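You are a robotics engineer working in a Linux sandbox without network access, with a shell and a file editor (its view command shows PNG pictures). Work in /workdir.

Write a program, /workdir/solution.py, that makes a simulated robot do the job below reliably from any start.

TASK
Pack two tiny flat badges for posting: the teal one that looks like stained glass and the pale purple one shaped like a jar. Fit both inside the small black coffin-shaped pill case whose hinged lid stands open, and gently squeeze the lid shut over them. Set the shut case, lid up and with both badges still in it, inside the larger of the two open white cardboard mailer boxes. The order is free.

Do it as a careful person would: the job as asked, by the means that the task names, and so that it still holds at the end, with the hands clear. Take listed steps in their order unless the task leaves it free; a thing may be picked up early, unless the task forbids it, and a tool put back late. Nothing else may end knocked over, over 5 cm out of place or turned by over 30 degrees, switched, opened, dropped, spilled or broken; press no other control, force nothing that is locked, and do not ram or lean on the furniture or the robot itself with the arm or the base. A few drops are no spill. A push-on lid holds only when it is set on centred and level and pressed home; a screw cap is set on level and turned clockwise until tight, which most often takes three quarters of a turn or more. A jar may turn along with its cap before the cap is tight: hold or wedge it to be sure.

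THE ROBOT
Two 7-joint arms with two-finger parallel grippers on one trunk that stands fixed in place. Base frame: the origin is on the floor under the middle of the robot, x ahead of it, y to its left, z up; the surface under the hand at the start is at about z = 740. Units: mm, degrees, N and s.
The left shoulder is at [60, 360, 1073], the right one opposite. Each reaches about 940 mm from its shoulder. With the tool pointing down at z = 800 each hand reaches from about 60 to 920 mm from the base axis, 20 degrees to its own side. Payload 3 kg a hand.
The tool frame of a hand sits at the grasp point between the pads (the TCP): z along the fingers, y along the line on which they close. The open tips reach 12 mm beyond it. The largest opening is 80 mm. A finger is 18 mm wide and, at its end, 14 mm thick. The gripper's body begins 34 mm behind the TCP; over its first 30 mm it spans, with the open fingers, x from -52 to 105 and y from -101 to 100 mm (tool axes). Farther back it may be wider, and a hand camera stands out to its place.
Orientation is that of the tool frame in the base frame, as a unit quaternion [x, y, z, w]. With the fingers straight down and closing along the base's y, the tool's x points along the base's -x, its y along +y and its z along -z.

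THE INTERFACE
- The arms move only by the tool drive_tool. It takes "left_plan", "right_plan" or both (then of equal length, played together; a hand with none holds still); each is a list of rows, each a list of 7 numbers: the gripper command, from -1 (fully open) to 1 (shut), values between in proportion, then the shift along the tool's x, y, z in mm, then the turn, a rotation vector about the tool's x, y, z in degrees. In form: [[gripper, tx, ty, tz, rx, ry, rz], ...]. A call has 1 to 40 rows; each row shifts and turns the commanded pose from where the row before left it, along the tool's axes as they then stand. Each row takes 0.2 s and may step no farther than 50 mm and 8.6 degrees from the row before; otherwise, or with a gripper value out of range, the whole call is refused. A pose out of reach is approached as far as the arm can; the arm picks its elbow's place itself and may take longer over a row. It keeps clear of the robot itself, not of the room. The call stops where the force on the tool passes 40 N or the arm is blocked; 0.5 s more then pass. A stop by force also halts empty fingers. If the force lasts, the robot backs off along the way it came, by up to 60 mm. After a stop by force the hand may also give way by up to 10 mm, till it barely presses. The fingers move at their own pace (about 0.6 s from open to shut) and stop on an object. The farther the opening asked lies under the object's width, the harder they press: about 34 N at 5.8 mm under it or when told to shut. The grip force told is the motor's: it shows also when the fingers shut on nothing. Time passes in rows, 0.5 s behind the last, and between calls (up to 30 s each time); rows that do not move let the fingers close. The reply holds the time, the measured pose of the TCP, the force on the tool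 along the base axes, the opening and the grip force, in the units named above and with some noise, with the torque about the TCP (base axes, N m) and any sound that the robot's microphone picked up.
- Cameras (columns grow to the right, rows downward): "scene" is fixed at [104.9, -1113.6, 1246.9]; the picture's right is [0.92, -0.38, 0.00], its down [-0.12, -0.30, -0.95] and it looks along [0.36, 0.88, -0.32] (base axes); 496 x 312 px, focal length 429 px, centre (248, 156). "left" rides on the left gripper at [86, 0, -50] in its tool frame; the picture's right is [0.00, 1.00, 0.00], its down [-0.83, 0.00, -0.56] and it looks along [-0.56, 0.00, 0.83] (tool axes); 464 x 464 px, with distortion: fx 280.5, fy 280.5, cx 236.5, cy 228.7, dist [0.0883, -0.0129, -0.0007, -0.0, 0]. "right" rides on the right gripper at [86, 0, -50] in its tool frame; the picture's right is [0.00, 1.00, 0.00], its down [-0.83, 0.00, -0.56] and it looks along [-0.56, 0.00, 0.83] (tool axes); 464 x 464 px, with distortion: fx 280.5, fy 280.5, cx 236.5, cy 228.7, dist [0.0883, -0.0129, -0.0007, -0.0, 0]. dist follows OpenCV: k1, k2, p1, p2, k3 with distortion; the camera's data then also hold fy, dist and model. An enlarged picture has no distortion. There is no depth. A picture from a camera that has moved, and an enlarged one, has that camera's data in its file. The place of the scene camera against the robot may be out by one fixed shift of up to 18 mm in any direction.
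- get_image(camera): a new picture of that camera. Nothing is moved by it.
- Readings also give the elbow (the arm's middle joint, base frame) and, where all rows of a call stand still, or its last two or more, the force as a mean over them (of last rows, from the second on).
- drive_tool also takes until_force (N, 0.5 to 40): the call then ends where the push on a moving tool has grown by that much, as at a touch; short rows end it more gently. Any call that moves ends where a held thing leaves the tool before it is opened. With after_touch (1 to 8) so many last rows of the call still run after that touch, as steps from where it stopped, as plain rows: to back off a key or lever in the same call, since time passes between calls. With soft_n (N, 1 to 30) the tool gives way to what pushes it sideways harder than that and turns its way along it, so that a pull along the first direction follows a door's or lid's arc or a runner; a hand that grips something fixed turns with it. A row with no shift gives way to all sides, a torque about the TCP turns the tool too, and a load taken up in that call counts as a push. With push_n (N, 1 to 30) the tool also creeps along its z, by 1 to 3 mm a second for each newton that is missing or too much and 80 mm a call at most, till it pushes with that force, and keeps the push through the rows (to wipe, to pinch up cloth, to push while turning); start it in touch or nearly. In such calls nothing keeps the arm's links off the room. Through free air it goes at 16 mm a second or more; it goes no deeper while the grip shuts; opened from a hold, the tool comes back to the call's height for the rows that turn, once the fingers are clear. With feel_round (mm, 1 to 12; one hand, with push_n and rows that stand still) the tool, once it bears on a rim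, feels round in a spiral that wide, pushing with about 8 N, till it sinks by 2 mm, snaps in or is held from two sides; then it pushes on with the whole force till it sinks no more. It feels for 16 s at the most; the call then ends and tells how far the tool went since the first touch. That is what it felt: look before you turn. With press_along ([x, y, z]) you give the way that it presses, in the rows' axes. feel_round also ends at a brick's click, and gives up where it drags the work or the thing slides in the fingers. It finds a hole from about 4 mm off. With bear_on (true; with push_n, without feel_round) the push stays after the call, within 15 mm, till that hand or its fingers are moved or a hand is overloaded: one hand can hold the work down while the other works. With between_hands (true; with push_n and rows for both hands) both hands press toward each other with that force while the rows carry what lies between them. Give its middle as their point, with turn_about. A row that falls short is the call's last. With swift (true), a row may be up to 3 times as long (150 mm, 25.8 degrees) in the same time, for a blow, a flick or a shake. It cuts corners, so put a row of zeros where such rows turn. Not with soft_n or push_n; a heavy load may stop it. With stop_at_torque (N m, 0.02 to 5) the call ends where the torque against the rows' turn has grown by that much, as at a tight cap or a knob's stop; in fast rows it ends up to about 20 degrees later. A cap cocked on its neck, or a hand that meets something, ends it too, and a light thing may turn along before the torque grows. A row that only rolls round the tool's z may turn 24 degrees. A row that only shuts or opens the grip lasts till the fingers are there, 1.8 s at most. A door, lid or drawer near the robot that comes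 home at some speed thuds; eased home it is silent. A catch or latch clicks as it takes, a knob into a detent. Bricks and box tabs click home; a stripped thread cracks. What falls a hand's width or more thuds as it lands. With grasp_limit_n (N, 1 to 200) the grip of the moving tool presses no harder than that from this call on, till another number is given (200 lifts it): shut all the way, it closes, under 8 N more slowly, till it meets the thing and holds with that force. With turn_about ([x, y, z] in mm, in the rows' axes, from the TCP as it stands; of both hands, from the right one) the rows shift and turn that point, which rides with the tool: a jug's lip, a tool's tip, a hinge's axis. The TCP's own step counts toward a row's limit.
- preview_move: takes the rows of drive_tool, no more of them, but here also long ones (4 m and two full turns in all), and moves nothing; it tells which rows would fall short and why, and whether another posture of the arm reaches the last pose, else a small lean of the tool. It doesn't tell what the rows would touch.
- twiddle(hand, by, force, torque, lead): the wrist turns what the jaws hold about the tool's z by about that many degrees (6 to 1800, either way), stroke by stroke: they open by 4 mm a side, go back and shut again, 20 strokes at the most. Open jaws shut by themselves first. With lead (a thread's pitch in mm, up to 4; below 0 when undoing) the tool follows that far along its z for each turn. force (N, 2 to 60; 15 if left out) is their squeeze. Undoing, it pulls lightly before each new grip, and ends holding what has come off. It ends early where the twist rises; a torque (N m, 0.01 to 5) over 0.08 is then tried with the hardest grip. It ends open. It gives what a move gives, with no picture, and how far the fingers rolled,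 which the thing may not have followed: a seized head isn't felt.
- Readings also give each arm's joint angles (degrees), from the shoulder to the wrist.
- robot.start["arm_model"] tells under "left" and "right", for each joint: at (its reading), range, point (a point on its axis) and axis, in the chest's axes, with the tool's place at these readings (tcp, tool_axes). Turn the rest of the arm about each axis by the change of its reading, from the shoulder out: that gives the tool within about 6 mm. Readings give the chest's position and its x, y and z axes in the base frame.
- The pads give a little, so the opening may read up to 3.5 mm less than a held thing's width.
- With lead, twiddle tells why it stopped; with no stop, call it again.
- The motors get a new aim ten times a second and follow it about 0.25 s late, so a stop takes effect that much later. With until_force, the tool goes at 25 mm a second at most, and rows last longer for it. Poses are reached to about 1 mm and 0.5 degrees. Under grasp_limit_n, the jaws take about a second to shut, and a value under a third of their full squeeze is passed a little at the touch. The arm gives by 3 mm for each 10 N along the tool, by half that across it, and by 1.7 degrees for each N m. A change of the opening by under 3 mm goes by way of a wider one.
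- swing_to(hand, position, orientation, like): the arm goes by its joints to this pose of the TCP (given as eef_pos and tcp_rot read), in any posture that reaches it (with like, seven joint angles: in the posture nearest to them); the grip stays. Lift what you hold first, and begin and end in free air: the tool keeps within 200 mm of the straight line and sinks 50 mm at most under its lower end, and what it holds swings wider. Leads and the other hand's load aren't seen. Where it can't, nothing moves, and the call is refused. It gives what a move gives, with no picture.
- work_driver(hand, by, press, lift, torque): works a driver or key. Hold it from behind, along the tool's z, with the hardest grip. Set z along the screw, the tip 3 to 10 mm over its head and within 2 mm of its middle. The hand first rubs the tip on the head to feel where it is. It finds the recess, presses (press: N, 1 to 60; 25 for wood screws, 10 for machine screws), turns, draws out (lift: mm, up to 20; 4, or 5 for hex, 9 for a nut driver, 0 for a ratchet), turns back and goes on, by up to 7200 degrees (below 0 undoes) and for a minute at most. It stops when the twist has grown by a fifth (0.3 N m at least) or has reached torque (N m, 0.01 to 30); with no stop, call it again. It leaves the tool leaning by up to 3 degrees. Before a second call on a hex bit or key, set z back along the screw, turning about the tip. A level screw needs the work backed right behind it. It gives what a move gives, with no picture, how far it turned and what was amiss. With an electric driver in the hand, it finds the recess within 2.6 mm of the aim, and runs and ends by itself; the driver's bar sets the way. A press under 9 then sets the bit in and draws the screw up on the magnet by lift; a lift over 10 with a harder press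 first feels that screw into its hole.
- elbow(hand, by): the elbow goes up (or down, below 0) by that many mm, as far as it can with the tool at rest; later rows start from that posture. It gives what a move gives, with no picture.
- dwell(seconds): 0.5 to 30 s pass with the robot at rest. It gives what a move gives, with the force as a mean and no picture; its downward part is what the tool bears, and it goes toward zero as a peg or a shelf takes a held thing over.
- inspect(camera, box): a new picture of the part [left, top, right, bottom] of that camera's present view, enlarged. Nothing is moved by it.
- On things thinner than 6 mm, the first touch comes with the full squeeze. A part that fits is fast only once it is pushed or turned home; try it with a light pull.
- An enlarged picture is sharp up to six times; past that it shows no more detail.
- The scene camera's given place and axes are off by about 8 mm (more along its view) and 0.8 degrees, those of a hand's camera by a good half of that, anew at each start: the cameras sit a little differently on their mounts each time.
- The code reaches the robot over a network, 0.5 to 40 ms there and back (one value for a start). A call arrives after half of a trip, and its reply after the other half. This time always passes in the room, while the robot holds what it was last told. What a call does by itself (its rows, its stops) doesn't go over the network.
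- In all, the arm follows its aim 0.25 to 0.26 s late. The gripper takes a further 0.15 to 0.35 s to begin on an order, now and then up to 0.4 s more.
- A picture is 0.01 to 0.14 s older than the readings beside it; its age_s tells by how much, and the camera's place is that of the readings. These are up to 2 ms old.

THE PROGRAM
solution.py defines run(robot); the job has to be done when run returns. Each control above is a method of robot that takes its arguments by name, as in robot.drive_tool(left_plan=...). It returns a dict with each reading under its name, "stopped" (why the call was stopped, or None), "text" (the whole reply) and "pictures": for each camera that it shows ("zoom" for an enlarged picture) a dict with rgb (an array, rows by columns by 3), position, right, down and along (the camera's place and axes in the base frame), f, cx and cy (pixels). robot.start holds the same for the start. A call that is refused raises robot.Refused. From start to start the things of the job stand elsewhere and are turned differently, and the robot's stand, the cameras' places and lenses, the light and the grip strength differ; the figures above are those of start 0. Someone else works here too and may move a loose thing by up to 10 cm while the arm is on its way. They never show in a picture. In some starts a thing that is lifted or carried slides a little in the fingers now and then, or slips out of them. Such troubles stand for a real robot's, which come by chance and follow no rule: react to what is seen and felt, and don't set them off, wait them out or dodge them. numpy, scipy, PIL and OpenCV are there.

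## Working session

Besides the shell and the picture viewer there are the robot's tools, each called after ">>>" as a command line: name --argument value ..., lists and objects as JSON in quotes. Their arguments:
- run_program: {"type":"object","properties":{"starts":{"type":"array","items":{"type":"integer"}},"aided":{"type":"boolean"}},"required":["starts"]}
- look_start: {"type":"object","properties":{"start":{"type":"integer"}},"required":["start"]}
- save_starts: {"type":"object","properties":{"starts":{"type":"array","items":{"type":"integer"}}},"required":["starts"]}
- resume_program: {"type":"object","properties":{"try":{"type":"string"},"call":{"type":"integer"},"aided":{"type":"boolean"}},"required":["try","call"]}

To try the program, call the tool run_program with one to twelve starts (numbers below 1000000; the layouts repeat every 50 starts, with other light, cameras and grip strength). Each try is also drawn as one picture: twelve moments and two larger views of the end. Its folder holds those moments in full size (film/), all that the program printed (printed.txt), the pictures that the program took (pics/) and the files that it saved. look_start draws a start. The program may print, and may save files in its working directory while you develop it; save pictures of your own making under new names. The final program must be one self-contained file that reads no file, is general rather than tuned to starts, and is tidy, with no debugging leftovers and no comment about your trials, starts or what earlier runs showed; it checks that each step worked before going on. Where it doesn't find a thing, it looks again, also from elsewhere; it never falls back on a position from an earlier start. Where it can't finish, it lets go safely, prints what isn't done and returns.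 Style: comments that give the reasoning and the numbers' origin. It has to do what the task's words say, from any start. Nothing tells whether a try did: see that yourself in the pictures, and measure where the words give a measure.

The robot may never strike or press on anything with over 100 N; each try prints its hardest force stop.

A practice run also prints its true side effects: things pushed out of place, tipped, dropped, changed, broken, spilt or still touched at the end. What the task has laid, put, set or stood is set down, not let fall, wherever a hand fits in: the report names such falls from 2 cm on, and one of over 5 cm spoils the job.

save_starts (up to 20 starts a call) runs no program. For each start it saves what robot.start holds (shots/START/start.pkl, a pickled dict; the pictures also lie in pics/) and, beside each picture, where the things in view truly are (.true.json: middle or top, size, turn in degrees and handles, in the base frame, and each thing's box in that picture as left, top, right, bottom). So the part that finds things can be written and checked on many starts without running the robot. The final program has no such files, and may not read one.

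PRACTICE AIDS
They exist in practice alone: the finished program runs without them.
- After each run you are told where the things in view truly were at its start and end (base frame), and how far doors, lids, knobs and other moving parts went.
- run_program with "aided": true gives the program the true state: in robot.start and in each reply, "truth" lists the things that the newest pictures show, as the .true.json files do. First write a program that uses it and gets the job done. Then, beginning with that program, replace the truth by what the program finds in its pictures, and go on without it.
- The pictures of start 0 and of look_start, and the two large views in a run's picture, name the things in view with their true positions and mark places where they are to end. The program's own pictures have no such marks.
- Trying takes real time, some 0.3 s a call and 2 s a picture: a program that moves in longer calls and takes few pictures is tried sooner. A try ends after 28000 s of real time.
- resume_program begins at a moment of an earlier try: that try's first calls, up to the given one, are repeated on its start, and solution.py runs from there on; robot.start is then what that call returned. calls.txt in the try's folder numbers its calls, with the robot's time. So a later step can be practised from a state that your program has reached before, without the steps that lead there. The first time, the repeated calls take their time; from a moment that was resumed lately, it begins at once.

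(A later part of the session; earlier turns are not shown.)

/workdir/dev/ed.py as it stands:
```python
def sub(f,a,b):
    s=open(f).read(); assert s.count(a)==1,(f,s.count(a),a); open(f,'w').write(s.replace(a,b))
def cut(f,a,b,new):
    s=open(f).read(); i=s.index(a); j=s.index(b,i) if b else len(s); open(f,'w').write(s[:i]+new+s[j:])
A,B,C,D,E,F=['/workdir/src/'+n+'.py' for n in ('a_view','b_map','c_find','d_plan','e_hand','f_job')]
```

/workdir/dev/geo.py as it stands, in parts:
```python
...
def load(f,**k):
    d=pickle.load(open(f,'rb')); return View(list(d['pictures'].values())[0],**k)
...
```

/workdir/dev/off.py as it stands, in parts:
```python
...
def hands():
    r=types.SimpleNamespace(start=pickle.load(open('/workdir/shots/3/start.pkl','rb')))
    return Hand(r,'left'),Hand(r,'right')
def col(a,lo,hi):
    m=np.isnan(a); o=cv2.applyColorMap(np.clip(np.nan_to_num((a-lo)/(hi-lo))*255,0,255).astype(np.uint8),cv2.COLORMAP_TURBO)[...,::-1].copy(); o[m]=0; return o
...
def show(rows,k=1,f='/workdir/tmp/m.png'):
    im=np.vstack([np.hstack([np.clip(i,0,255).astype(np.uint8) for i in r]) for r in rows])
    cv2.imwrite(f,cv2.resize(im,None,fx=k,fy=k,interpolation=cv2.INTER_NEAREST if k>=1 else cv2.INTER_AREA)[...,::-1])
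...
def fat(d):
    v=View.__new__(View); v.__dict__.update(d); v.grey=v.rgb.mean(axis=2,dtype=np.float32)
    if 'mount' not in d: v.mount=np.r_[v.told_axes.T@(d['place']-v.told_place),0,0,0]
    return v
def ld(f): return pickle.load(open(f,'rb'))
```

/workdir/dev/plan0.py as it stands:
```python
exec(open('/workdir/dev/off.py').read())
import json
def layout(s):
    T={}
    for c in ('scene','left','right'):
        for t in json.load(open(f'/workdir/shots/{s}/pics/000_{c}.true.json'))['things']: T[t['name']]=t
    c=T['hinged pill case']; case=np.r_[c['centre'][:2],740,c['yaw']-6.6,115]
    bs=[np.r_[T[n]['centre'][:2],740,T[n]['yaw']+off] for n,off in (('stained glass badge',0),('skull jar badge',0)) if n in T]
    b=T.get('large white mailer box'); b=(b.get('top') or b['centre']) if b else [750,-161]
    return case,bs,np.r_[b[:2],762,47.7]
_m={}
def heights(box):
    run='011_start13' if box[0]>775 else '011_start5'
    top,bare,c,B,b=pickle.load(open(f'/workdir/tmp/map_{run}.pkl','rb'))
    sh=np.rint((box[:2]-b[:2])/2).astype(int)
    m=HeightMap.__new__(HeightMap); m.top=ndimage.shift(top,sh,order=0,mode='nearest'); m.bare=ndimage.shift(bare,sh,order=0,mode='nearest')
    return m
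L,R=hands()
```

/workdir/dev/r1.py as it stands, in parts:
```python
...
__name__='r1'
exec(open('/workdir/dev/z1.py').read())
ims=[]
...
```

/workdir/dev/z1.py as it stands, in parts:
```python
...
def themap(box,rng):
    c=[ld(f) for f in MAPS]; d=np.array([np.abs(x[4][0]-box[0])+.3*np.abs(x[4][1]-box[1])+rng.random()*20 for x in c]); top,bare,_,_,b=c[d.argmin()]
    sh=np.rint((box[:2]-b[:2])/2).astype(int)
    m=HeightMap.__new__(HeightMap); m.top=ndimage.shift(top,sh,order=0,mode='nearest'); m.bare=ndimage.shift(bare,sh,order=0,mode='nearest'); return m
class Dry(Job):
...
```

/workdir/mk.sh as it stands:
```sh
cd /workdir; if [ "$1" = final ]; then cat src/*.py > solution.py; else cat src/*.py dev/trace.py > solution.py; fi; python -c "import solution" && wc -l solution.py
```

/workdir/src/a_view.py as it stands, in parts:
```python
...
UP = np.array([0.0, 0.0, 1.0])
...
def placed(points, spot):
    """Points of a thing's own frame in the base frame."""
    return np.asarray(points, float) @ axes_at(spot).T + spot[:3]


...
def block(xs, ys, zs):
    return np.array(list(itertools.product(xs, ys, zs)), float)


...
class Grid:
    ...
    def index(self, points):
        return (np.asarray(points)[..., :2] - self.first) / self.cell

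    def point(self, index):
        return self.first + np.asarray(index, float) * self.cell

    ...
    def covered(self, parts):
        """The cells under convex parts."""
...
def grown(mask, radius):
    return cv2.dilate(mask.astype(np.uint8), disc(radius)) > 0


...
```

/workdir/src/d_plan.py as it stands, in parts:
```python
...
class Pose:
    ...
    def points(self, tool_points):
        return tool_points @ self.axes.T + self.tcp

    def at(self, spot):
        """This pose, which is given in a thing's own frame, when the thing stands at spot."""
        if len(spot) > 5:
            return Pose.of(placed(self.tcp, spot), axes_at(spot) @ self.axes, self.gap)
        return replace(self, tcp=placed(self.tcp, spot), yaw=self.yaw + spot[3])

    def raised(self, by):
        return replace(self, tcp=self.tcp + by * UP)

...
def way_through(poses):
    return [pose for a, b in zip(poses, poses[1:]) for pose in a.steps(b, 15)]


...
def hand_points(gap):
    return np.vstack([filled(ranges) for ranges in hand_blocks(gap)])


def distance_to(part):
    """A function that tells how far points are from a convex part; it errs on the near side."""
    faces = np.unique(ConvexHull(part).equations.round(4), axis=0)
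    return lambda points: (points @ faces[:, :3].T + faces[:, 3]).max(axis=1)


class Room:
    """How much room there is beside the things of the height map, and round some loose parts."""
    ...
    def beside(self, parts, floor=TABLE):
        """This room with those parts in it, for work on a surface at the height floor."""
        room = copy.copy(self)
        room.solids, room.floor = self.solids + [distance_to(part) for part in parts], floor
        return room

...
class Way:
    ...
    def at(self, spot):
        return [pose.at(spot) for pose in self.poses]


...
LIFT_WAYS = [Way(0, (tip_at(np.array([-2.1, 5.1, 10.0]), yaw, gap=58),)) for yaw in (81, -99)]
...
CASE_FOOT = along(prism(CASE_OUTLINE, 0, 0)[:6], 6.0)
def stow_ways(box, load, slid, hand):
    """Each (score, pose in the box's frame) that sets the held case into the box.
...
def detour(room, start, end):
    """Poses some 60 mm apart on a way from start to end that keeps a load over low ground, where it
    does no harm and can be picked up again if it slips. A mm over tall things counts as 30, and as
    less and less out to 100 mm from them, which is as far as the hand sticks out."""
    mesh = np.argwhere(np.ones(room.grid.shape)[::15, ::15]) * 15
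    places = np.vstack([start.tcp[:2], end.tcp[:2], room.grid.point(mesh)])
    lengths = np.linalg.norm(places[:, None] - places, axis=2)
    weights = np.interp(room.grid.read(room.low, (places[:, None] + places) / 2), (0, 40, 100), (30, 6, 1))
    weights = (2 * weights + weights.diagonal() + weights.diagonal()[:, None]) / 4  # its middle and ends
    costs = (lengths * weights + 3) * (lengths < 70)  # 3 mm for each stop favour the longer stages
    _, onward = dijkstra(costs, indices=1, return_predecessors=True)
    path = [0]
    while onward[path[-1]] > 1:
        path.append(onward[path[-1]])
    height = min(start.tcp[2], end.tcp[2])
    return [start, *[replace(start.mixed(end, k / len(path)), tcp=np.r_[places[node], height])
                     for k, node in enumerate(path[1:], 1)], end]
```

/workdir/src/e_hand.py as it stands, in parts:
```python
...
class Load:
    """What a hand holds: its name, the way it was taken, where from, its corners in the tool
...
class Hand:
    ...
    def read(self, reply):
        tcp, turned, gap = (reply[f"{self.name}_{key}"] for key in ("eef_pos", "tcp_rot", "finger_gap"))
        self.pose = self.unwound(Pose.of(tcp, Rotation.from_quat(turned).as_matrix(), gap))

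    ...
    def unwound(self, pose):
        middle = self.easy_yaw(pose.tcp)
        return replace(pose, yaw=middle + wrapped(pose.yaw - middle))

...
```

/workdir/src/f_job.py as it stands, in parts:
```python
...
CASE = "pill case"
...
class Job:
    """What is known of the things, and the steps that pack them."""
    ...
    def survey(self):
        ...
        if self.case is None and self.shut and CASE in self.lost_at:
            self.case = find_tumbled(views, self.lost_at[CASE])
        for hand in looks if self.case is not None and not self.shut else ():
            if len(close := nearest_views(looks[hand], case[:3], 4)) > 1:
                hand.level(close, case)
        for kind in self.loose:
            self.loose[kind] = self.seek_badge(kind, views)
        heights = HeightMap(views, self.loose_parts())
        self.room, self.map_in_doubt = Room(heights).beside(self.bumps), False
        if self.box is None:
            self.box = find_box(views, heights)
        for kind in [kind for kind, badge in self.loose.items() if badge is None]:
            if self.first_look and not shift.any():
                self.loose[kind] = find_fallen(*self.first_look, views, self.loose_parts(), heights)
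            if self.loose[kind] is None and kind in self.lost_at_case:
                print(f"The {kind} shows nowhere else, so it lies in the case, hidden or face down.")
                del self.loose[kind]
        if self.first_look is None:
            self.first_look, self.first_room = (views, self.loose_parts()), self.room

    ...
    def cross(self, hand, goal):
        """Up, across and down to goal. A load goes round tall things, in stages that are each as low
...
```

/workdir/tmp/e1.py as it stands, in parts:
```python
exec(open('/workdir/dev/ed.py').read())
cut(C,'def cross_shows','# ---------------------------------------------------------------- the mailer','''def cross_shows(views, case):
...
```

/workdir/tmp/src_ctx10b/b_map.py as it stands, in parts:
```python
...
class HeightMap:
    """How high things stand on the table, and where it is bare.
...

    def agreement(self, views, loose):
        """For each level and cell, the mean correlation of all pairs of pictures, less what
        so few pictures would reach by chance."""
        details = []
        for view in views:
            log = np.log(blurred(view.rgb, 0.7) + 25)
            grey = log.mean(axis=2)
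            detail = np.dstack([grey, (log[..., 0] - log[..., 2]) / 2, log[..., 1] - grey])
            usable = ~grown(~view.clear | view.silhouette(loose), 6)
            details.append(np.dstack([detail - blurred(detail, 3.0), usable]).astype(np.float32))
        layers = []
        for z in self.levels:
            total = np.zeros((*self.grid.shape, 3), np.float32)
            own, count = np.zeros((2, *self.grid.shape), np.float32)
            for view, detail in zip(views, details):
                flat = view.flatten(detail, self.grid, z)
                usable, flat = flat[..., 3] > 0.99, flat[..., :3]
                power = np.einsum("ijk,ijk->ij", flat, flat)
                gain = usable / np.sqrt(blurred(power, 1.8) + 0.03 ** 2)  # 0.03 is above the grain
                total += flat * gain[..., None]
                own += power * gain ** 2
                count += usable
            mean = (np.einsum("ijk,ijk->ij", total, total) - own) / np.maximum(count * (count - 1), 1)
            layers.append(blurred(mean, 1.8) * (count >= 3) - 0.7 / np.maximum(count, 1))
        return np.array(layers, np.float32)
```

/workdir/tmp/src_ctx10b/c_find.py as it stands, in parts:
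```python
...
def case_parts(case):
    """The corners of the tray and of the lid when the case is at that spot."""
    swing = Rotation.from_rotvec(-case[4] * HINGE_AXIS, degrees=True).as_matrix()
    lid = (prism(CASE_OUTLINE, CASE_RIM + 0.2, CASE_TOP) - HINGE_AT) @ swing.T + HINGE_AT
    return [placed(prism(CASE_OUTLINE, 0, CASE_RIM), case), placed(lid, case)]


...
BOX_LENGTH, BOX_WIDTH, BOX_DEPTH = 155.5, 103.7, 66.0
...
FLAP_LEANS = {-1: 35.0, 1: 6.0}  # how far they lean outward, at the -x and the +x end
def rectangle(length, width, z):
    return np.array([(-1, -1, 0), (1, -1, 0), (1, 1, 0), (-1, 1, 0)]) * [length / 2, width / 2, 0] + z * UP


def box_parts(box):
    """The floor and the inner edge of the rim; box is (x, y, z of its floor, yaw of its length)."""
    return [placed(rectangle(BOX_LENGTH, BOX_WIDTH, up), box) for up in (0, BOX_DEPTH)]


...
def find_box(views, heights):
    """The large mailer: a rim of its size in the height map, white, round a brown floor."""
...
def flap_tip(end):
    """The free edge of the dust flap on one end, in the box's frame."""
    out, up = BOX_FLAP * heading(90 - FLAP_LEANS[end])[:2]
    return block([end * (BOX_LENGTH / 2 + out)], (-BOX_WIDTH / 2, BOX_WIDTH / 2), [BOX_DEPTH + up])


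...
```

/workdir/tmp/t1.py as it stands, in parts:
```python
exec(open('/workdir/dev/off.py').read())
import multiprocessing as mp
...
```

```bash
cd /workdir && awk '$1>=140 && $1<=156' runs/037_start365/moves.txt | cut -c1-170; sh dev/lg.sh 037_start365 | grep -v level | head -3 | cut -c1-200; echo; awk '$1>=258 && $1<=272' runs/037_start368/moves.txt | cut -c1-170; ls runs/037_start365/*.pkl runs/037_start368/*box*.pkl | xargs -n1 basename | tr '\n' ' '; sed -n 150,228p src/c_find.py
```

```text
140 238.1 r 7 [661.9, 115.1, 763.1] 57.5 0.1 [0.3, 0.2, 0.4] [16, 71, 37, 60, -41, 59, -149]
141 240.4 r 4 [662.0, 115.1, 763.2] 40.2 18.9 [0.4, 0.2, -0.4] [16, 71, 37, 60, -41, 59, -149]
142 242.0 r 5 [661.8, 114.4, 788.0] 40.2 19.6 [0.0, 0.1, -0.7] [15, 69, 39, 62, -42, 61, -148]
143 242.9 r 2 [661.7, 114.7, 803.1] 40.2 19.3 [-0.3, 0.1, -0.7] [14, 68, 40, 62, -42, 62, -148]
144 251.6 r 40 [730.3, -247.6, 907.3] 40.2 18.6 [-0.1, 0.5, -0.6] [-9, 36, 23, 94, -19, 54, -54]
145 253.9 r 9 [811.6, -150.3, 937.2] 40.2 19.1 [0.4, 0.2, -0.8] [8, 58, 16, 48, -16, 77, -26]
146 254.8 r 2 [811.1, -149.8, 919.3] 40.2 19.3 [-0.5, 0.0, -0.2] [7, 58, 16, 50, -16, 75, -26]
147 255.8 r 2 [811.0, -149.8, 919.3] 40.2 19.0 [0.1, 0.3, -0.8] [7, 58, 16, 50, -16, 75, -26]
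149 264.5 r 40 [600.1, 3.7, 817.6] 40.2 19.2 [-1.0, 0.0, -1.5] [-1, 47, 39, 101, -40, 46, -120]
150 266.8 r 9 [662.7, 117.5, 801.3] 40.2 18.9 [0.2, 0.3, 0.1] [15, 68, 39, 61, -42, 63, -148]
151 267.7 r 2 [661.0, 115.2, 802.2] 40.2 18.9 [0.1, 0.3, -0.3] [15, 68, 39, 62, -41, 62, -148]
152 269.2 r 5 [660.1, 115.1, 784.3] 40.2 19.0 [0.0, 0.0, -0.1] [15, 69, 39, 61, -42, 61, -148]
153 277.8 r 40 [661.1, 114.5, 768.9] 40.2 19.5 [0.8, 0.9, -0.3] [16, 71, 38, 60, -42, 60, -148]
154 281.9 r 32 [661.3, 115.2, 763.2] 40.2 19.7 [0.4, -0.2, 0.2] [16, 72, 38, 59, -42, 60, -149] stopped in row 18 (rig..touch
155 284.1 r 4 [661.4, 115.2, 763.2] 46.1 0.1 [-0.8, 0.7, -0.4] [16, 72, 38, 59, -42, 60, -149]
156 285.6 r 5 [660.8, 114.6, 787.2] 46.1 0.0 [0.2, 0.1, -0.4] [15, 69, 38, 61, -41, 61, -148]
#0 survey
 [662.4 121. 740. 123. 115. ] {'teal badge': ([ 525.5, -370.4, 740. , -28.5]), 'jar badge': ([426.1, -26.3, 740. , -43.3])} [ 800.3 -161.1 761.2 47.7]
#50 pick_badge teal badge right

258 472.1 r 4 [596.0, 72.2, 762.4] 39.8 16.6 [-0.1, -0.4, -0.4] [24, 51, 16, 91, -19, 40, -29]
259 473.6 r 5 [595.6, 71.6, 787.1] 39.8 17.0 [-0.2, -0.6, -0.3] [24, 48, 16, 92, -18, 41, -29]
260 474.5 r 2 [595.4, 71.6, 801.8] 39.8 16.5 [-1.0, 0.4, -0.5] [23, 46, 17, 93, -18, 43, -29]
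261 483.1 r 40 [720.1, -177.0, 906.3] 39.8 16.8 [-0.7, 0.4, -0.5] [9, 38, 9, 86, -11, 63, -27]
262 485.0 r 3 [753.7, -155.6, 920.8] 39.8 16.8 [0.2, 1.1, -1.2] [11, 46, 8, 70, -11, 72, -25]
263 485.9 r 2 [754.4, -157.0, 921.6] 39.8 16.8 [-0.1, -0.7, -1.2] [11, 46, 8, 70, -11, 72, -25]
264 486.9 r 2 [754.9, -156.1, 922.4] 39.8 16.4 [-0.1, 0.8, -0.8] [11, 46, 8, 70, -11, 72, -25]
266 489.9 r 11 [756.8, -154.6, 876.5] 39.8 16.8 [0.1, 0.2, 0.0] [11, 49, 8, 70, -11, 68, -24]
268 491.9 r 6 [756.1, -155.8, 852.6] 39.8 17.1 [-0.5, -0.3, -1.1] [12, 51, 8, 71, -11, 66, -24]
269 494.7 r 11 [754.2, -155.6, 806.4] 39.5 21.0 [-0.8, -0.3, 0.1] [12, 55, 7, 71, -12, 61, -24] stopped in row 11 (rig..touch
270 503.4 r 40 [550.3, 20.3, 814.7] 39.5 21.1 [0.3, -0.4, -0.7] [20, 35, 17, 109, -17, 37, -25]
271 504.9 r 5 [593.0, 71.9, 804.0] 39.5 21.2 [0.2, -0.7, -1.7] [23, 46, 17, 93, -18, 43, -29]
272 505.8 r 2 [595.1, 71.0, 802.0] 39.5 21.0 [0.3, 0.5, -0.8] [23, 46, 17, 92, -18, 43, -29]
050_map.pkl 050_survey.pkl 053_sight.pkl 061_slid2.pkl 064_sight.pkl 066_slid2.pkl 072_sight.pkl 088_sight.pkl 094_sight.pkl 102_slid2.pkl 105_sight.pkl 107_slid2.pkl 113_sight.pkl 119_sight.pkl 134_sight.pkl 137_sight.pkl 148_box.pkl 158_sight.pkl 205_map.pkl 205_survey.pkl 208_sight.pkl 225_box.pkl 225_slid2.pkl 227_box.pkl 227_slid2.pkl 234_inbox.pkl 237_inbox.pkl 265_box.pkl 267_box.pkl 293_box.pkl 295_box.pkl 302_inbox.pkl 
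def brownness(view):
    rgb = view.rgb.astype(np.float32) + 12
    return np.log(rgb[..., 0] / rgb[..., 2])


def fit_box(views, guess, reaches=(8, 4, 2, 1.5)):
    """The box's place from what shows of its brown floor between its white walls."""
    return fit_outline(box_parts, guess, (8, 8, 2, 5), views, brownness, 0.15, reaches, common=True)


def find_box(views, heights):
    """The large mailer: a rim of its size in the height map, white, round a brown floor."""
    grid = heights.grid
    levels = (heights.levels > TABLE + BOX_DEPTH - 6) & (heights.levels < TABLE + BOX_DEPTH + 45)
    edges, zs = heights.edges[levels], heights.levels[levels]
    stamp, guesses = Grid.around((0, 0), 101, grid.cell), []
    for yaw in range(0, 180, 3):
        outer, inner = (placed(rectangle(BOX_LENGTH + more, BOX_WIDTH + more, 0), (0, 0, 0, yaw))
                        for more in (6, -4))
        rim = (stamp.covered([outer]) & ~stamp.covered([inner])).astype(np.float32)
        score = cv2.filter2D(edges.max(axis=0), -1, rim / rim.sum(), borderType=cv2.BORDER_CONSTANT)
        for peak in np.argwhere((score == ndimage.maximum_filter(score, 21)) & (score > 0.1)):
            guesses.append((score[tuple(peak)], *grid.point(peak), yaw, np.argwhere(rim) + peak - 50))
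    tried, best = [], (0.5, None)
    for _, x, y, yaw, cells in sorted(guesses, key=lambda guess: -guess[0]):
        if len(tried) == 8 or any(np.hypot(x - a, y - b) < 15 and abs(wrapped(yaw - c, 180)) < 15
                                  for a, b, c in tried):
            continue
        tried.append((x, y, yaw))
        rows, columns = np.clip(cells, 0, np.array(grid.shape) - 1).T
        rim = zs[edges[:, rows, columns].sum(axis=1).argmax()]
        close = nearest_views(views, np.array([x, y, rim]), 4)
        if close:
            box, support = fit_box(close, (x, y, rim - BOX_DEPTH, yaw))
            if support > best[0]:
                best = (support, box)
    if best[1] is None:
        return None
    return max(best[1], best[1] + [0, 0, 0, 180], key=lambda box: flap_contrast(views, box))


def holds_case(box, view):
    """Whether the red cross on top of the case's lid shows over the mailer's brown floor.
    It has some 350 square mm, and red outdoes green in it twice as much as in the floor."""
    grid, z = Grid.around(box, 100, 1.0), box[2] + CASE_TOP
    red, green, blue = cv2.split(log_colours(view, grid, z))
    cross = (red > green + 0.7) & (blue > green - 0.2) & view.flat_clear(grid, z)
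    return np.sum(cross & grid.covered(box_parts(box))) > 90


def flap_tip(end):
    """The free edge of the dust flap on one end, in the box's frame."""
    out, up = BOX_FLAP * heading(90 - FLAP_LEANS[end])[:2]
    return block([end * (BOX_LENGTH / 2 + out)], (-BOX_WIDTH / 2, BOX_WIDTH / 2), [BOX_DEPTH + up])


def flap_contrast(views, box):
    """How clearly the pictures show the free edge of the far-leaning flap where box has it."""
    total = 0.0
    for view in nearest_views(views, box[:3] + BOX_DEPTH * UP, 8):
        pixels = view.project(placed(np.linspace(*flap_tip(-1), 30)[3:-3], box))
        normal = (pixels[-1] - pixels[0])[::-1] * [1, -1] / np.linalg.norm(pixels[-1] - pixels[0])
        strips = np.float32([pixels + out * normal for out in np.arange(-3.5, 4)])
        colours = cv2.remap(np.log(blurred(view.rgb, 0.6) + 20), strips, None, cv2.INTER_LINEAR)
        steps = np.linalg.norm(colours[3:] - colours[:-3], axis=2)
        total += min(np.percentile(steps, 25, axis=1).max(), 0.25)  # a weak edge in all beats a strong one
    return total


def box_ends():
    """The short walls and their flaps with the 80 mm behind them, in the box's frame."""
    plates = []
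    for end in FLAP_LEANS:
        rim = block([end * BOX_LENGTH / 2], (-BOX_WIDTH / 2, BOX_WIDTH / 2), [BOX_DEPTH])
        plates += [np.vstack([rim, rim - BOX_DEPTH * UP]), np.vstack([rim, flap_tip(end)])]
    return [np.vstack([plate, plate + [80 * np.sign(plate[0, 0]), 0, 0]]) for plate in plates]
```

```bash
cd /workdir && cat > dev/r2.py <<'E'
exec(open('/workdir/dev/off.py').read())
ims=[]
for r,box,case in (('037_start365',[800.3,-161.1,761.2,47.7],[662.4,121,740,123,0]),('037_start368',[751.1,-160,760,47.8],[596.8,66.5,740,-1.4,0])):
    box,case=np.array(box),np.array(case,float)
    m=HeightMap.__new__(HeightMap); m.top,m.bare=ld(sorted(glob.glob(f'/workdir/runs/{r}/*_map.pkl'))[0])
    j=Job(types.SimpleNamespace(start=ld('/workdir/shots/3/start.pkl'))); j.room=Room(m); j.box=box; j.loose={}; h=j.right; way=LIFT_WAYS[0]
    p=way.at(case)[0]; shape=(np.vstack(case_parts(case))-p.tcp)@p.axes
    h.load=Load(CASE,way,case,shape,30,p,None); h.aim=h.unwound(replace(p.raised(40),gap=40))
    goal=max(stow_ways(box,h.load,0,h),key=lambda o:o[0])[1].at(box).raised(125)
    R=[]; h.drive=lambda *g,**k:R.extend(g); j.cross(h,goal)
    rim=block([-BOX_LENGTH/2],(-BOX_WIDTH/2,BOX_WIDTH/2),[BOX_DEPTH])
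    flap=placed(np.vstack([rim,flap_tip(-1),rim+[1,0,0]]),box); d=distance_to(flap)
    pts=np.vstack([hand_points(40),shape,placed(CASE_FOOT,case)@p.axes-p.tcp@p.axes])
    W=way_through(R); print(r,[tuple(int(v) for v in q.tcp) for q in R[-7:]],'least distance to flap',min(d(q.points(pts)).min() for q in W).round(1))
    print(' map along the flap tip',m.grid.read(m.top,placed(np.linspace(*flap_tip(-1),9),box)),'true',(box[2]+flap_tip(-1)[0,2]).round())
    im=np.ascontiguousarray(col(m.top,735,880)); im[m.bare]=90
    ix=lambda a:np.rint(m.grid.index(np.array(a))[:,::-1]).astype(np.int32)
    cv2.polylines(im,[ix([q.tcp for q in R])],False,(255,255,255),1); cv2.polylines(im,[ix(placed(flap_tip(-1),box))],False,(0,0,0),1)
    ims.append(im[120:330,110:340][::-1,::-1])
v=[fat(ld(f'/workdir/runs/{f}_box.pkl')[0]).rgb for f in ('037_start365/148','037_start368/265')]
show([[cv2.resize(np.ascontiguousarray(i),(400,365),interpolation=0) for i in ims]+[cv2.resize(i,(365,365)) for i in v]])
E
python dev/r2.py
```

```text
037_start365 [(601, -239, 817), (631, -269, 817), (691, -269, 907), (751, -239, 907), (781, -209, 937), (811, -149, 937), (811, -149, 919)] least distance to flap 0.1
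 map along the flap tip [765. 762. 762. 762. 762. 762. 762. 762. 762.] true 865.0
037_start368 [(541, -239, 817), (601, -269, 817), (631, -239, 892), (661, -209, 892), (721, -179, 892), (755, -155, 920), (755, -155, 920)] least distance to flap 0.2
 map along the flap tip [815. 815. 762. 762. 762. 762. 762. 762. 762.] true 864.0
```

View /workdir/tmp/m.png

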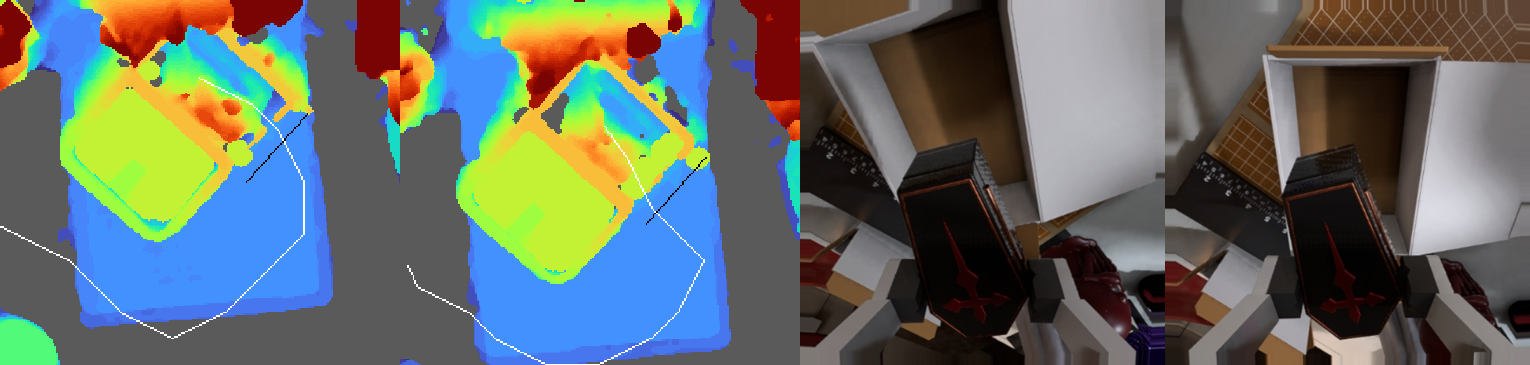

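```bash
cd /workdir && cat > /tmp/e.py <<'E'
exec(open('/workdir/dev/ed.py').read())
sub(B,'''    def agreement(self, views, loose):''','''    def add(self, parts):
        """Fill in convex parts that are known to be there, each up to its highest corner."""
        for part in parts:
            under = grown(self.grid.covered([part]), 2)
            self.top[under], self.bare[under] = np.maximum(self.top[under], part[:, 2].max()), False

    def agreement(self, views, loose):''')
cut(C,'''def box_ends():''','''    return [np.vstack([plate, plate + [80''','''def box_flap(end):
    """The corners of the dust flap on one end, in the box's frame."""
    return np.vstack([block([end * BOX_LENGTH / 2], (-BOX_WIDTH / 2, BOX_WIDTH / 2), [BOX_DEPTH]), flap_tip(end)])


def box_ends():
    """The short walls and their flaps with the 80 mm behind them, in the box's frame."""
    flaps = [box_flap(end) for end in FLAP_LEANS]
    plates = flaps + [np.vstack([flap[:2], flap[:2] - BOX_DEPTH * UP]) for flap in flaps]
''')
sub(C,'''    return np.vstack([block([end * BOX_LENGTH / 2], (-BOX_WIDTH / 2, BOX_WIDTH / 2), [BOX_DEPTH]), flap_tip(end)])
''','''    rim = block([end * BOX_LENGTH / 2], (-BOX_WIDTH / 2, BOX_WIDTH / 2), [BOX_DEPTH])
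    return np.vstack([rim, flap_tip(end)])
''')
sub(F,'''        self.room, self.map_in_doubt = Room(heights).beside(self.bumps), False
        if self.box is None:
            self.box = find_box(views, heights)
''','''        if self.box is None:
            self.box = find_box(views, heights)
        if self.box is not None:  # its flaps are too thin and plain for the map
            heights.add(box_parts(self.box) + [placed(box_flap(end), self.box) for end in FLAP_LEANS])
        self.room, self.map_in_doubt = Room(heights).beside(self.bumps), False
''')
sub('/workdir/dev/z1.py',"mode='nearest'); return m","mode='nearest'); m.add(box_parts(box)+[placed(box_flap(e),box) for e in FLAP_LEANS]); return m")
sub('/workdir/dev/r2.py',"j.room=Room(m);","m.add(box_parts(box)+[placed(box_flap(e),box) for e in FLAP_LEANS]); j.room=Room(m);")
E
python /tmp/e.py && sh mk.sh && python dev/r2.py && python dev/r1.py; python - <<'E'
import json,glob
f=sorted(glob.glob('/workdir/shots/3/pics/*scene*.true.json'))[0]; d=json.load(open(f))
d=d if isinstance(d,list) else d.get('things',d)
print(len(d)); print([e for e in d if 'brown' in e['name']][:3])
E
```

```text
2015 solution.py
037_start365 [(631, -299, 922), (691, -269, 922), (721, -239, 922), (751, -209, 922), (781, -179, 937), (811, -149, 937), (811, -149, 919)] least distance to flap 0.5
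 map along the flap tip [864.88 864.88 864.88 864.88 864.88 864.88 864.88 864.88 864.88] true 865.0
037_start368 [(571, -299, 922), (631, -269, 922), (661, -239, 922), (691, -209, 922), (721, -179, 907), (755, -155, 920), (755, -155, 920)] least distance to flap 0.5
 map along the flap tip [863.68 863.68 863.68 863.68 863.68 863.68 863.68 863.68 863.68] true 864.0
0 0.10s [802, 802, 817, 817, 817, 817, 817, 817, 817, 817, 817, 922, 922, 922, 922, 922, 922] 98 821
1 0.08s [802, 802, 802, 817, 817, 817, 817, 817, 817, 922, 922, 922, 922, 922, 922] 113 761
2 0.09s [802, 802, 802, 802, 817, 817, 817, 817, 817, 817, 817, 922, 937, 937, 937, 937, 922, 922] 31 974
3 0.07s [802, 802, 817, 817, 817, 817, 817, 817, 817, 922, 922, 922, 922, 907, 922, 922] 51 801
5 0.07s [802, 802, 817, 817, 817, 817, 817, 817, 817, 817, 817, 922, 922, 922, 922, 922, 922] 98 801
6 0.07s [802, 802, 817, 817, 817, 817, 817, 817, 817, 847, 922, 922, 922, 922, 922, 922] 68 790
7 0.08s [847, 847, 802, 817, 817, 817, 817, 817, 817, 817, 817, 862, 937, 937, 937, 937, 937, 922] 15 862
9 0.09s [802, 802, 817, 817, 817, 817, 817, 817, 817, 817, 862, 922, 937, 937, 937, 952, 952, 922] 10 895
10 0.08s [802, 817, 817, 817, 817, 817, 817, 817, 817, 862, 922, 922, 922, 922, 922, 922] 65 727
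11 0.08s [817, 817, 802, 802, 817, 817, 817, 817, 817, 817, 922, 922, 922, 922, 922, 922] 95 821
16
[{'name': 'tuck of the brown mailer box', 'centre': [845.0, -334.0, 884.0], 'handles': [[845.0, -334.0, 893.0]], 'moves': 'turns', 'axis': [-1.0, 0.02, 0.0], 'pivot': [845.0, -334.0, 875.0], 'now': 78.0, 'shut_open': [0.0, 90.0], 'box': [403, 170, 458, 189]}, {'name': 'right dust flap of the brown mailer box', 'centre': [778.0, -396.0, 810.0], 'handles': [[776.0, -398.0, 833.0]], 'moves': 'turns', 'axis': [-0.02, -1.0, 0.0], 'pivot': [781.0, -398.0, 790.0], 'now': 96.0, 'shut_open': [0.0, 200.0], 'box': [402, 221, 434, 265]}, {'name': 'lid of the brown mailer box', 'centre': [845.0, -344.0, 834.0], 'handles': [[845.0, -333.0, 876.0]], 'moves': 'turns', 'axis': [-1.0, 0.02, 0.0], 'pivot': [845.0, -355.0, 793.0], 'now': 104.0, 'shut_open': [0.0, 205.0], 'box': [401, 178, 458, 235]}]
```

View /workdir/tmp/m.png

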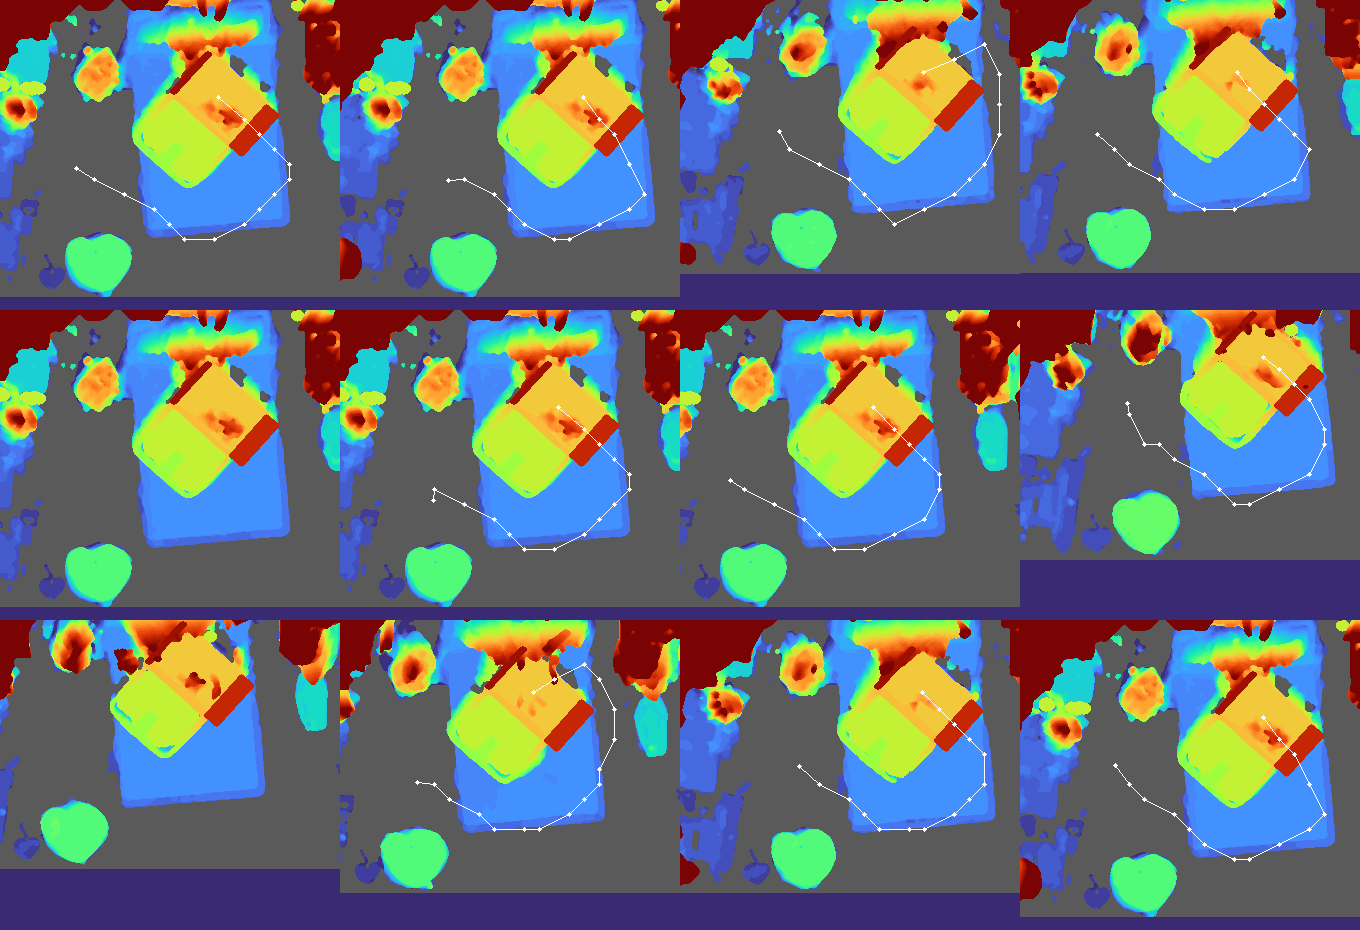

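```bash
cd /workdir && cat > /tmp/e.py <<'E'
exec(open('/workdir/dev/ed.py').read())
sub(B,"under = grown(self.grid.covered([part]), 2)","under = grown(self.grid.covered([part]), 1)")
sub(C,'''def box_ends():''','''def box_card(box):
    """The rim, the lid that lies open beside it, and the dust flaps."""
    rim = rectangle(BOX_LENGTH, BOX_WIDTH, BOX_DEPTH)
    return [placed(part, box) for part in (rim, rim + [0, BOX_WIDTH, 0], *map(box_flap, FLAP_LEANS))]


def box_ends():''')
sub(F,'''        if self.box is not None:  # its flaps are too thin and plain for the map
            heights.add(box_parts(self.box) + [placed(box_flap(end), self.box) for end in FLAP_LEANS])
''','''        if self.box is not None:  # thin white card may not show in the map
            heights.add(box_card(self.box))
''')
sub(D,'''    weights = (2 * weights +''','''    unavoidable = np.minimum(lengths[0], lengths[1]) < 130  # the mailer's flaps reach 104 from its middle
    weights[np.ix_(unavoidable, unavoidable)] = weights[np.ix_(unavoidable, unavoidable)].clip(1, 6)
    weights = (2 * weights +''')
sub('/workdir/dev/z1.py',"box_parts(box)+[placed(box_flap(e),box) for e in FLAP_LEANS]","box_card(box)")
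sub('/workdir/dev/r2.py',"m.add(box_parts(box)+[placed(box_flap(e),box) for e in FLAP_LEANS]);","m.add(box_card(box)*(len(sys.argv)>1));")
sub('/workdir/dev/r2.py',"d=distance_to(flap)","from scipy.spatial import cKDTree; T=cKDTree(np.vstack([np.linspace(a,b,60) for a,b in np.linspace(flap[:2],flap[2:4],25)])); d=lambda p:T.query(p)[0]")
E
python /tmp/e.py && sh mk.sh && echo without && cp src/d_plan.py /tmp/d_new.py && sed -i '/unavoidable/d' src/d_plan.py && python dev/r2.py | grep least | cut -c1-14,120-; cp /tmp/d_new.py src/d_plan.py; echo with; python dev/r2.py 1 | grep least | cut -c1-14,120-; python dev/r1.py | cut -c1-130
```

```text
2023 solution.py
without
037_start365 [), (811, -149, 919)] least distance to flap 1.8
037_start368 [), (755, -155, 920)] least distance to flap 2.2
with
037_start365 [811, -149, 919)] least distance to flap 75.2
037_start368 [, -155, 920)] least distance to flap 57.1
0 0.09s [802, 817, 817, 817, 817, 817, 817, 817, 817, 862, 922, 922, 922, 922, 922] 98 757
1 0.07s [802, 817, 817, 817, 817, 817, 817, 817, 817, 817, 847, 922, 922, 922, 922, 922, 922] 113 771
2 0.06s [832, 877, 892, 937, 952, 952, 922] 56 376
3 0.06s [817, 817, 877, 877, 892, 892, 922, 922] 51 360
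5 0.05s [817, 847, 877, 877, 907, 907, 922, 922] 98 343
6 0.07s [802, 802, 817, 817, 817, 817, 817, 817, 817, 862, 922, 922, 922, 922, 922] 68 747
7 0.06s [847, 877, 922, 952, 952, 952, 922] 13 346
9 0.06s [817, 877, 877, 877, 892, 952, 952, 922] 31 388
10 0.06s [862, 877, 877, 907, 907, 922, 922] 65 298
11 0.06s [832, 877, 877, 892, 922, 922, 922, 922] 96 353
```

View /workdir/tmp/m.png

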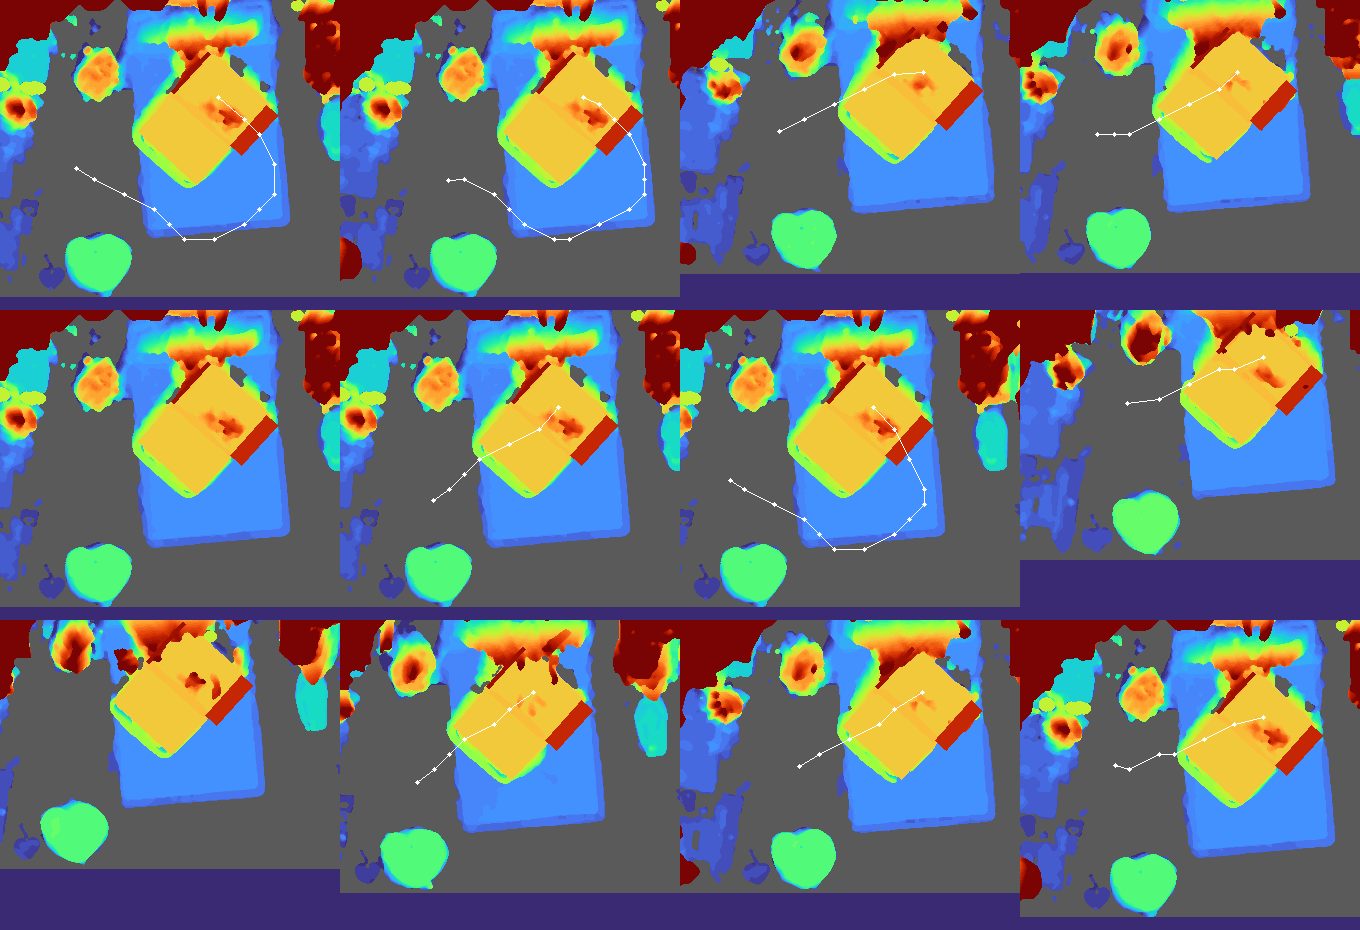

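```bash
cd /workdir && sed -i '/unavoidable/d' src/d_plan.py && cat > /tmp/e.py <<'E'
exec(open('/workdir/dev/ed.py').read())
sub(D,'''    mesh = np.argwhere(np.ones(room.grid.shape)[::15, ::15]) * 15
    places = np.vstack([start.tcp[:2], end.tcp[:2], room.grid.point(mesh)])
''','''    mesh = room.grid.point(np.argwhere(np.ones(room.grid.shape)[::15, ::15]) * 15)
    mesh = mesh[mesh[:, 0] < max(start.tcp[0], end.tcp[0])]  # beyond both ends the reach may not do
    places = np.vstack([start.tcp[:2], end.tcp[:2], mesh])
''')
E
python /tmp/e.py && sh mk.sh && python dev/r2.py 1 | grep least | cut -c1-14,120-; python dev/r1.py | cut -c1-130; sh dev/lg.sh 037_start370 | grep -v level | cut -c1-170 | sed -n '3,48p'
```

```text
2022 solution.py
037_start365 [), (811, -149, 919)] least distance to flap 32.1
037_start368 [), (755, -155, 920)] least distance to flap 31.8
0 0.08s [802, 817, 817, 817, 817, 817, 817, 817, 817, 817, 922, 922, 922, 922, 922, 922] 98 808
1 0.07s [802, 817, 817, 817, 817, 817, 817, 817, 817, 817, 847, 922, 922, 922, 922, 922, 922] 113 765
2 0.07s [802, 802, 817, 817, 817, 817, 817, 817, 817, 817, 922, 922, 922, 922, 907, 922, 922] 65 833
3 0.07s [802, 802, 817, 817, 817, 817, 817, 817, 817, 922, 922, 922, 922, 907, 922, 922] 51 782
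5 0.07s [802, 817, 817, 817, 817, 817, 817, 817, 817, 817, 922, 922, 922, 922, 922, 922] 98 790
6 0.06s [802, 802, 817, 817, 817, 817, 817, 817, 817, 832, 922, 922, 922, 922, 922, 922] 68 799
7 0.09s [847, 847, 802, 817, 817, 817, 817, 817, 817, 817, 817, 922, 937, 937, 937, 937, 937, 922] 15 862
9 0.07s [802, 802, 817, 817, 817, 817, 817, 817, 817, 817, 847, 922, 922, 922, 952, 952, 922] 31 774
10 0.07s [802, 817, 817, 817, 817, 817, 817, 817, 817, 922, 922, 922, 907, 922, 922] 65 748
11 0.06s [817, 817, 817, 817, 817, 817, 817, 817, 817, 817, 817, 862, 922, 922, 922, 922, 922, 922] 95 817
 drag None
 drag None
 drag ('right', 0, 0, 0, 80, ([613.6, 116.8, 740. , 4.8, 115. ]), ([-4.1, 8.2]))
#50 slide_case right
 53 sight pill case [630.2 85.5 740. 4.6 115. ] 0.9 ([630, 86, 748], 11, 0, 115)
 63 sight pill case [618.1 104.6 740. 18. 115. ] 0.93 ([619, 105, 748], 24, 0, 115)
#63 pick_badge teal badge right
 66 sight teal badge [ 471.7 -407.9 740. 43.9] ([472, -408, 741], 55, 0)
 way 0 0 38
 70 [472, -408.2, 752.2] 38.3 stopped in row 13 (rig..touch
 71 [471.7, -408, 752.2] 26 stopped in row 1 (right hand): the force on the tool passed its limit at 40 N (the readings are from after the stop); the commanded pose is no
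 grip [ 471.7 -408. 752.2] 26
 !! the teal badge slipped out of the fingers
#72 look_round teal badge
 lies_in False ([472, -408, 741], 55, 0)
 lies_in False ([472, -408, 741], 55, 0)
 lies_in False ([472, -408, 741], 55, 0)
 81 sight teal badge [ 472.2 -407.6 740. 50.9] ([472, -408, 741], 55, 0)
#81 pick_badge teal badge right
 84 sight teal badge [ 471.9 -408. 740. 50.9] ([472, -408, 741], 55, 0)
 way 0 0 38
 88 [472.9, -407.9, 752.4] 37.7 stopped in row 13 (rig..touch
 grip [ 472.5 -408.3 752.4] 18.4
 slid 0
#92 lay_badge right
 way right 178 0 0 26 6
 95 sight pill case [617.4 104.4 740. 18.3 115. ] 0.61 ([619, 105, 748], 24, 0, 115)
 slid 2
 99 [614.3, 109.5, 755.2] 18.4 stopped in row 26 (rig..touch
 103 sight pill case [617.1 104.2 740. 18.3 115. ] 0.63 ([619, 105, 748], 24, 0, 115)
 lies_in False ([614, 110, 744], -160, 0)
 !! the teal badge does not show in the case
#103 look_round teal badge
 lies_in True ([614, 110, 744], -160, 0)
#115 nudge_badge jar badge
 nudge ('right', 120, 0, 0, ([ 430.2, -138.5, 740. , 35.4]))
 122 [454.5, -122.3, 754.3] 0 stopped in row 14 (rig..touch
#125 look_round jar badge
 lies_in False ([431, -138, 741], 50, 0)
 lies_in False ([431, -138, 741], 50, 0)
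 lies_in False ([431, -138, 741], 50, 0)
 134 sight jar badge [ 431.6 -137.3 740. 36.2] ([431, -138, 741], 50, 0)
#134 pick_badge jar badge right
 137 sight jar badge [ 432.3 -136.6 740. 36.2] ([431, -138, 741], 50, 0)
 way 180 0 38
 141 [431.4, -137.4, 752.4] 37.9 stopped in row 13 (rig..touch
```

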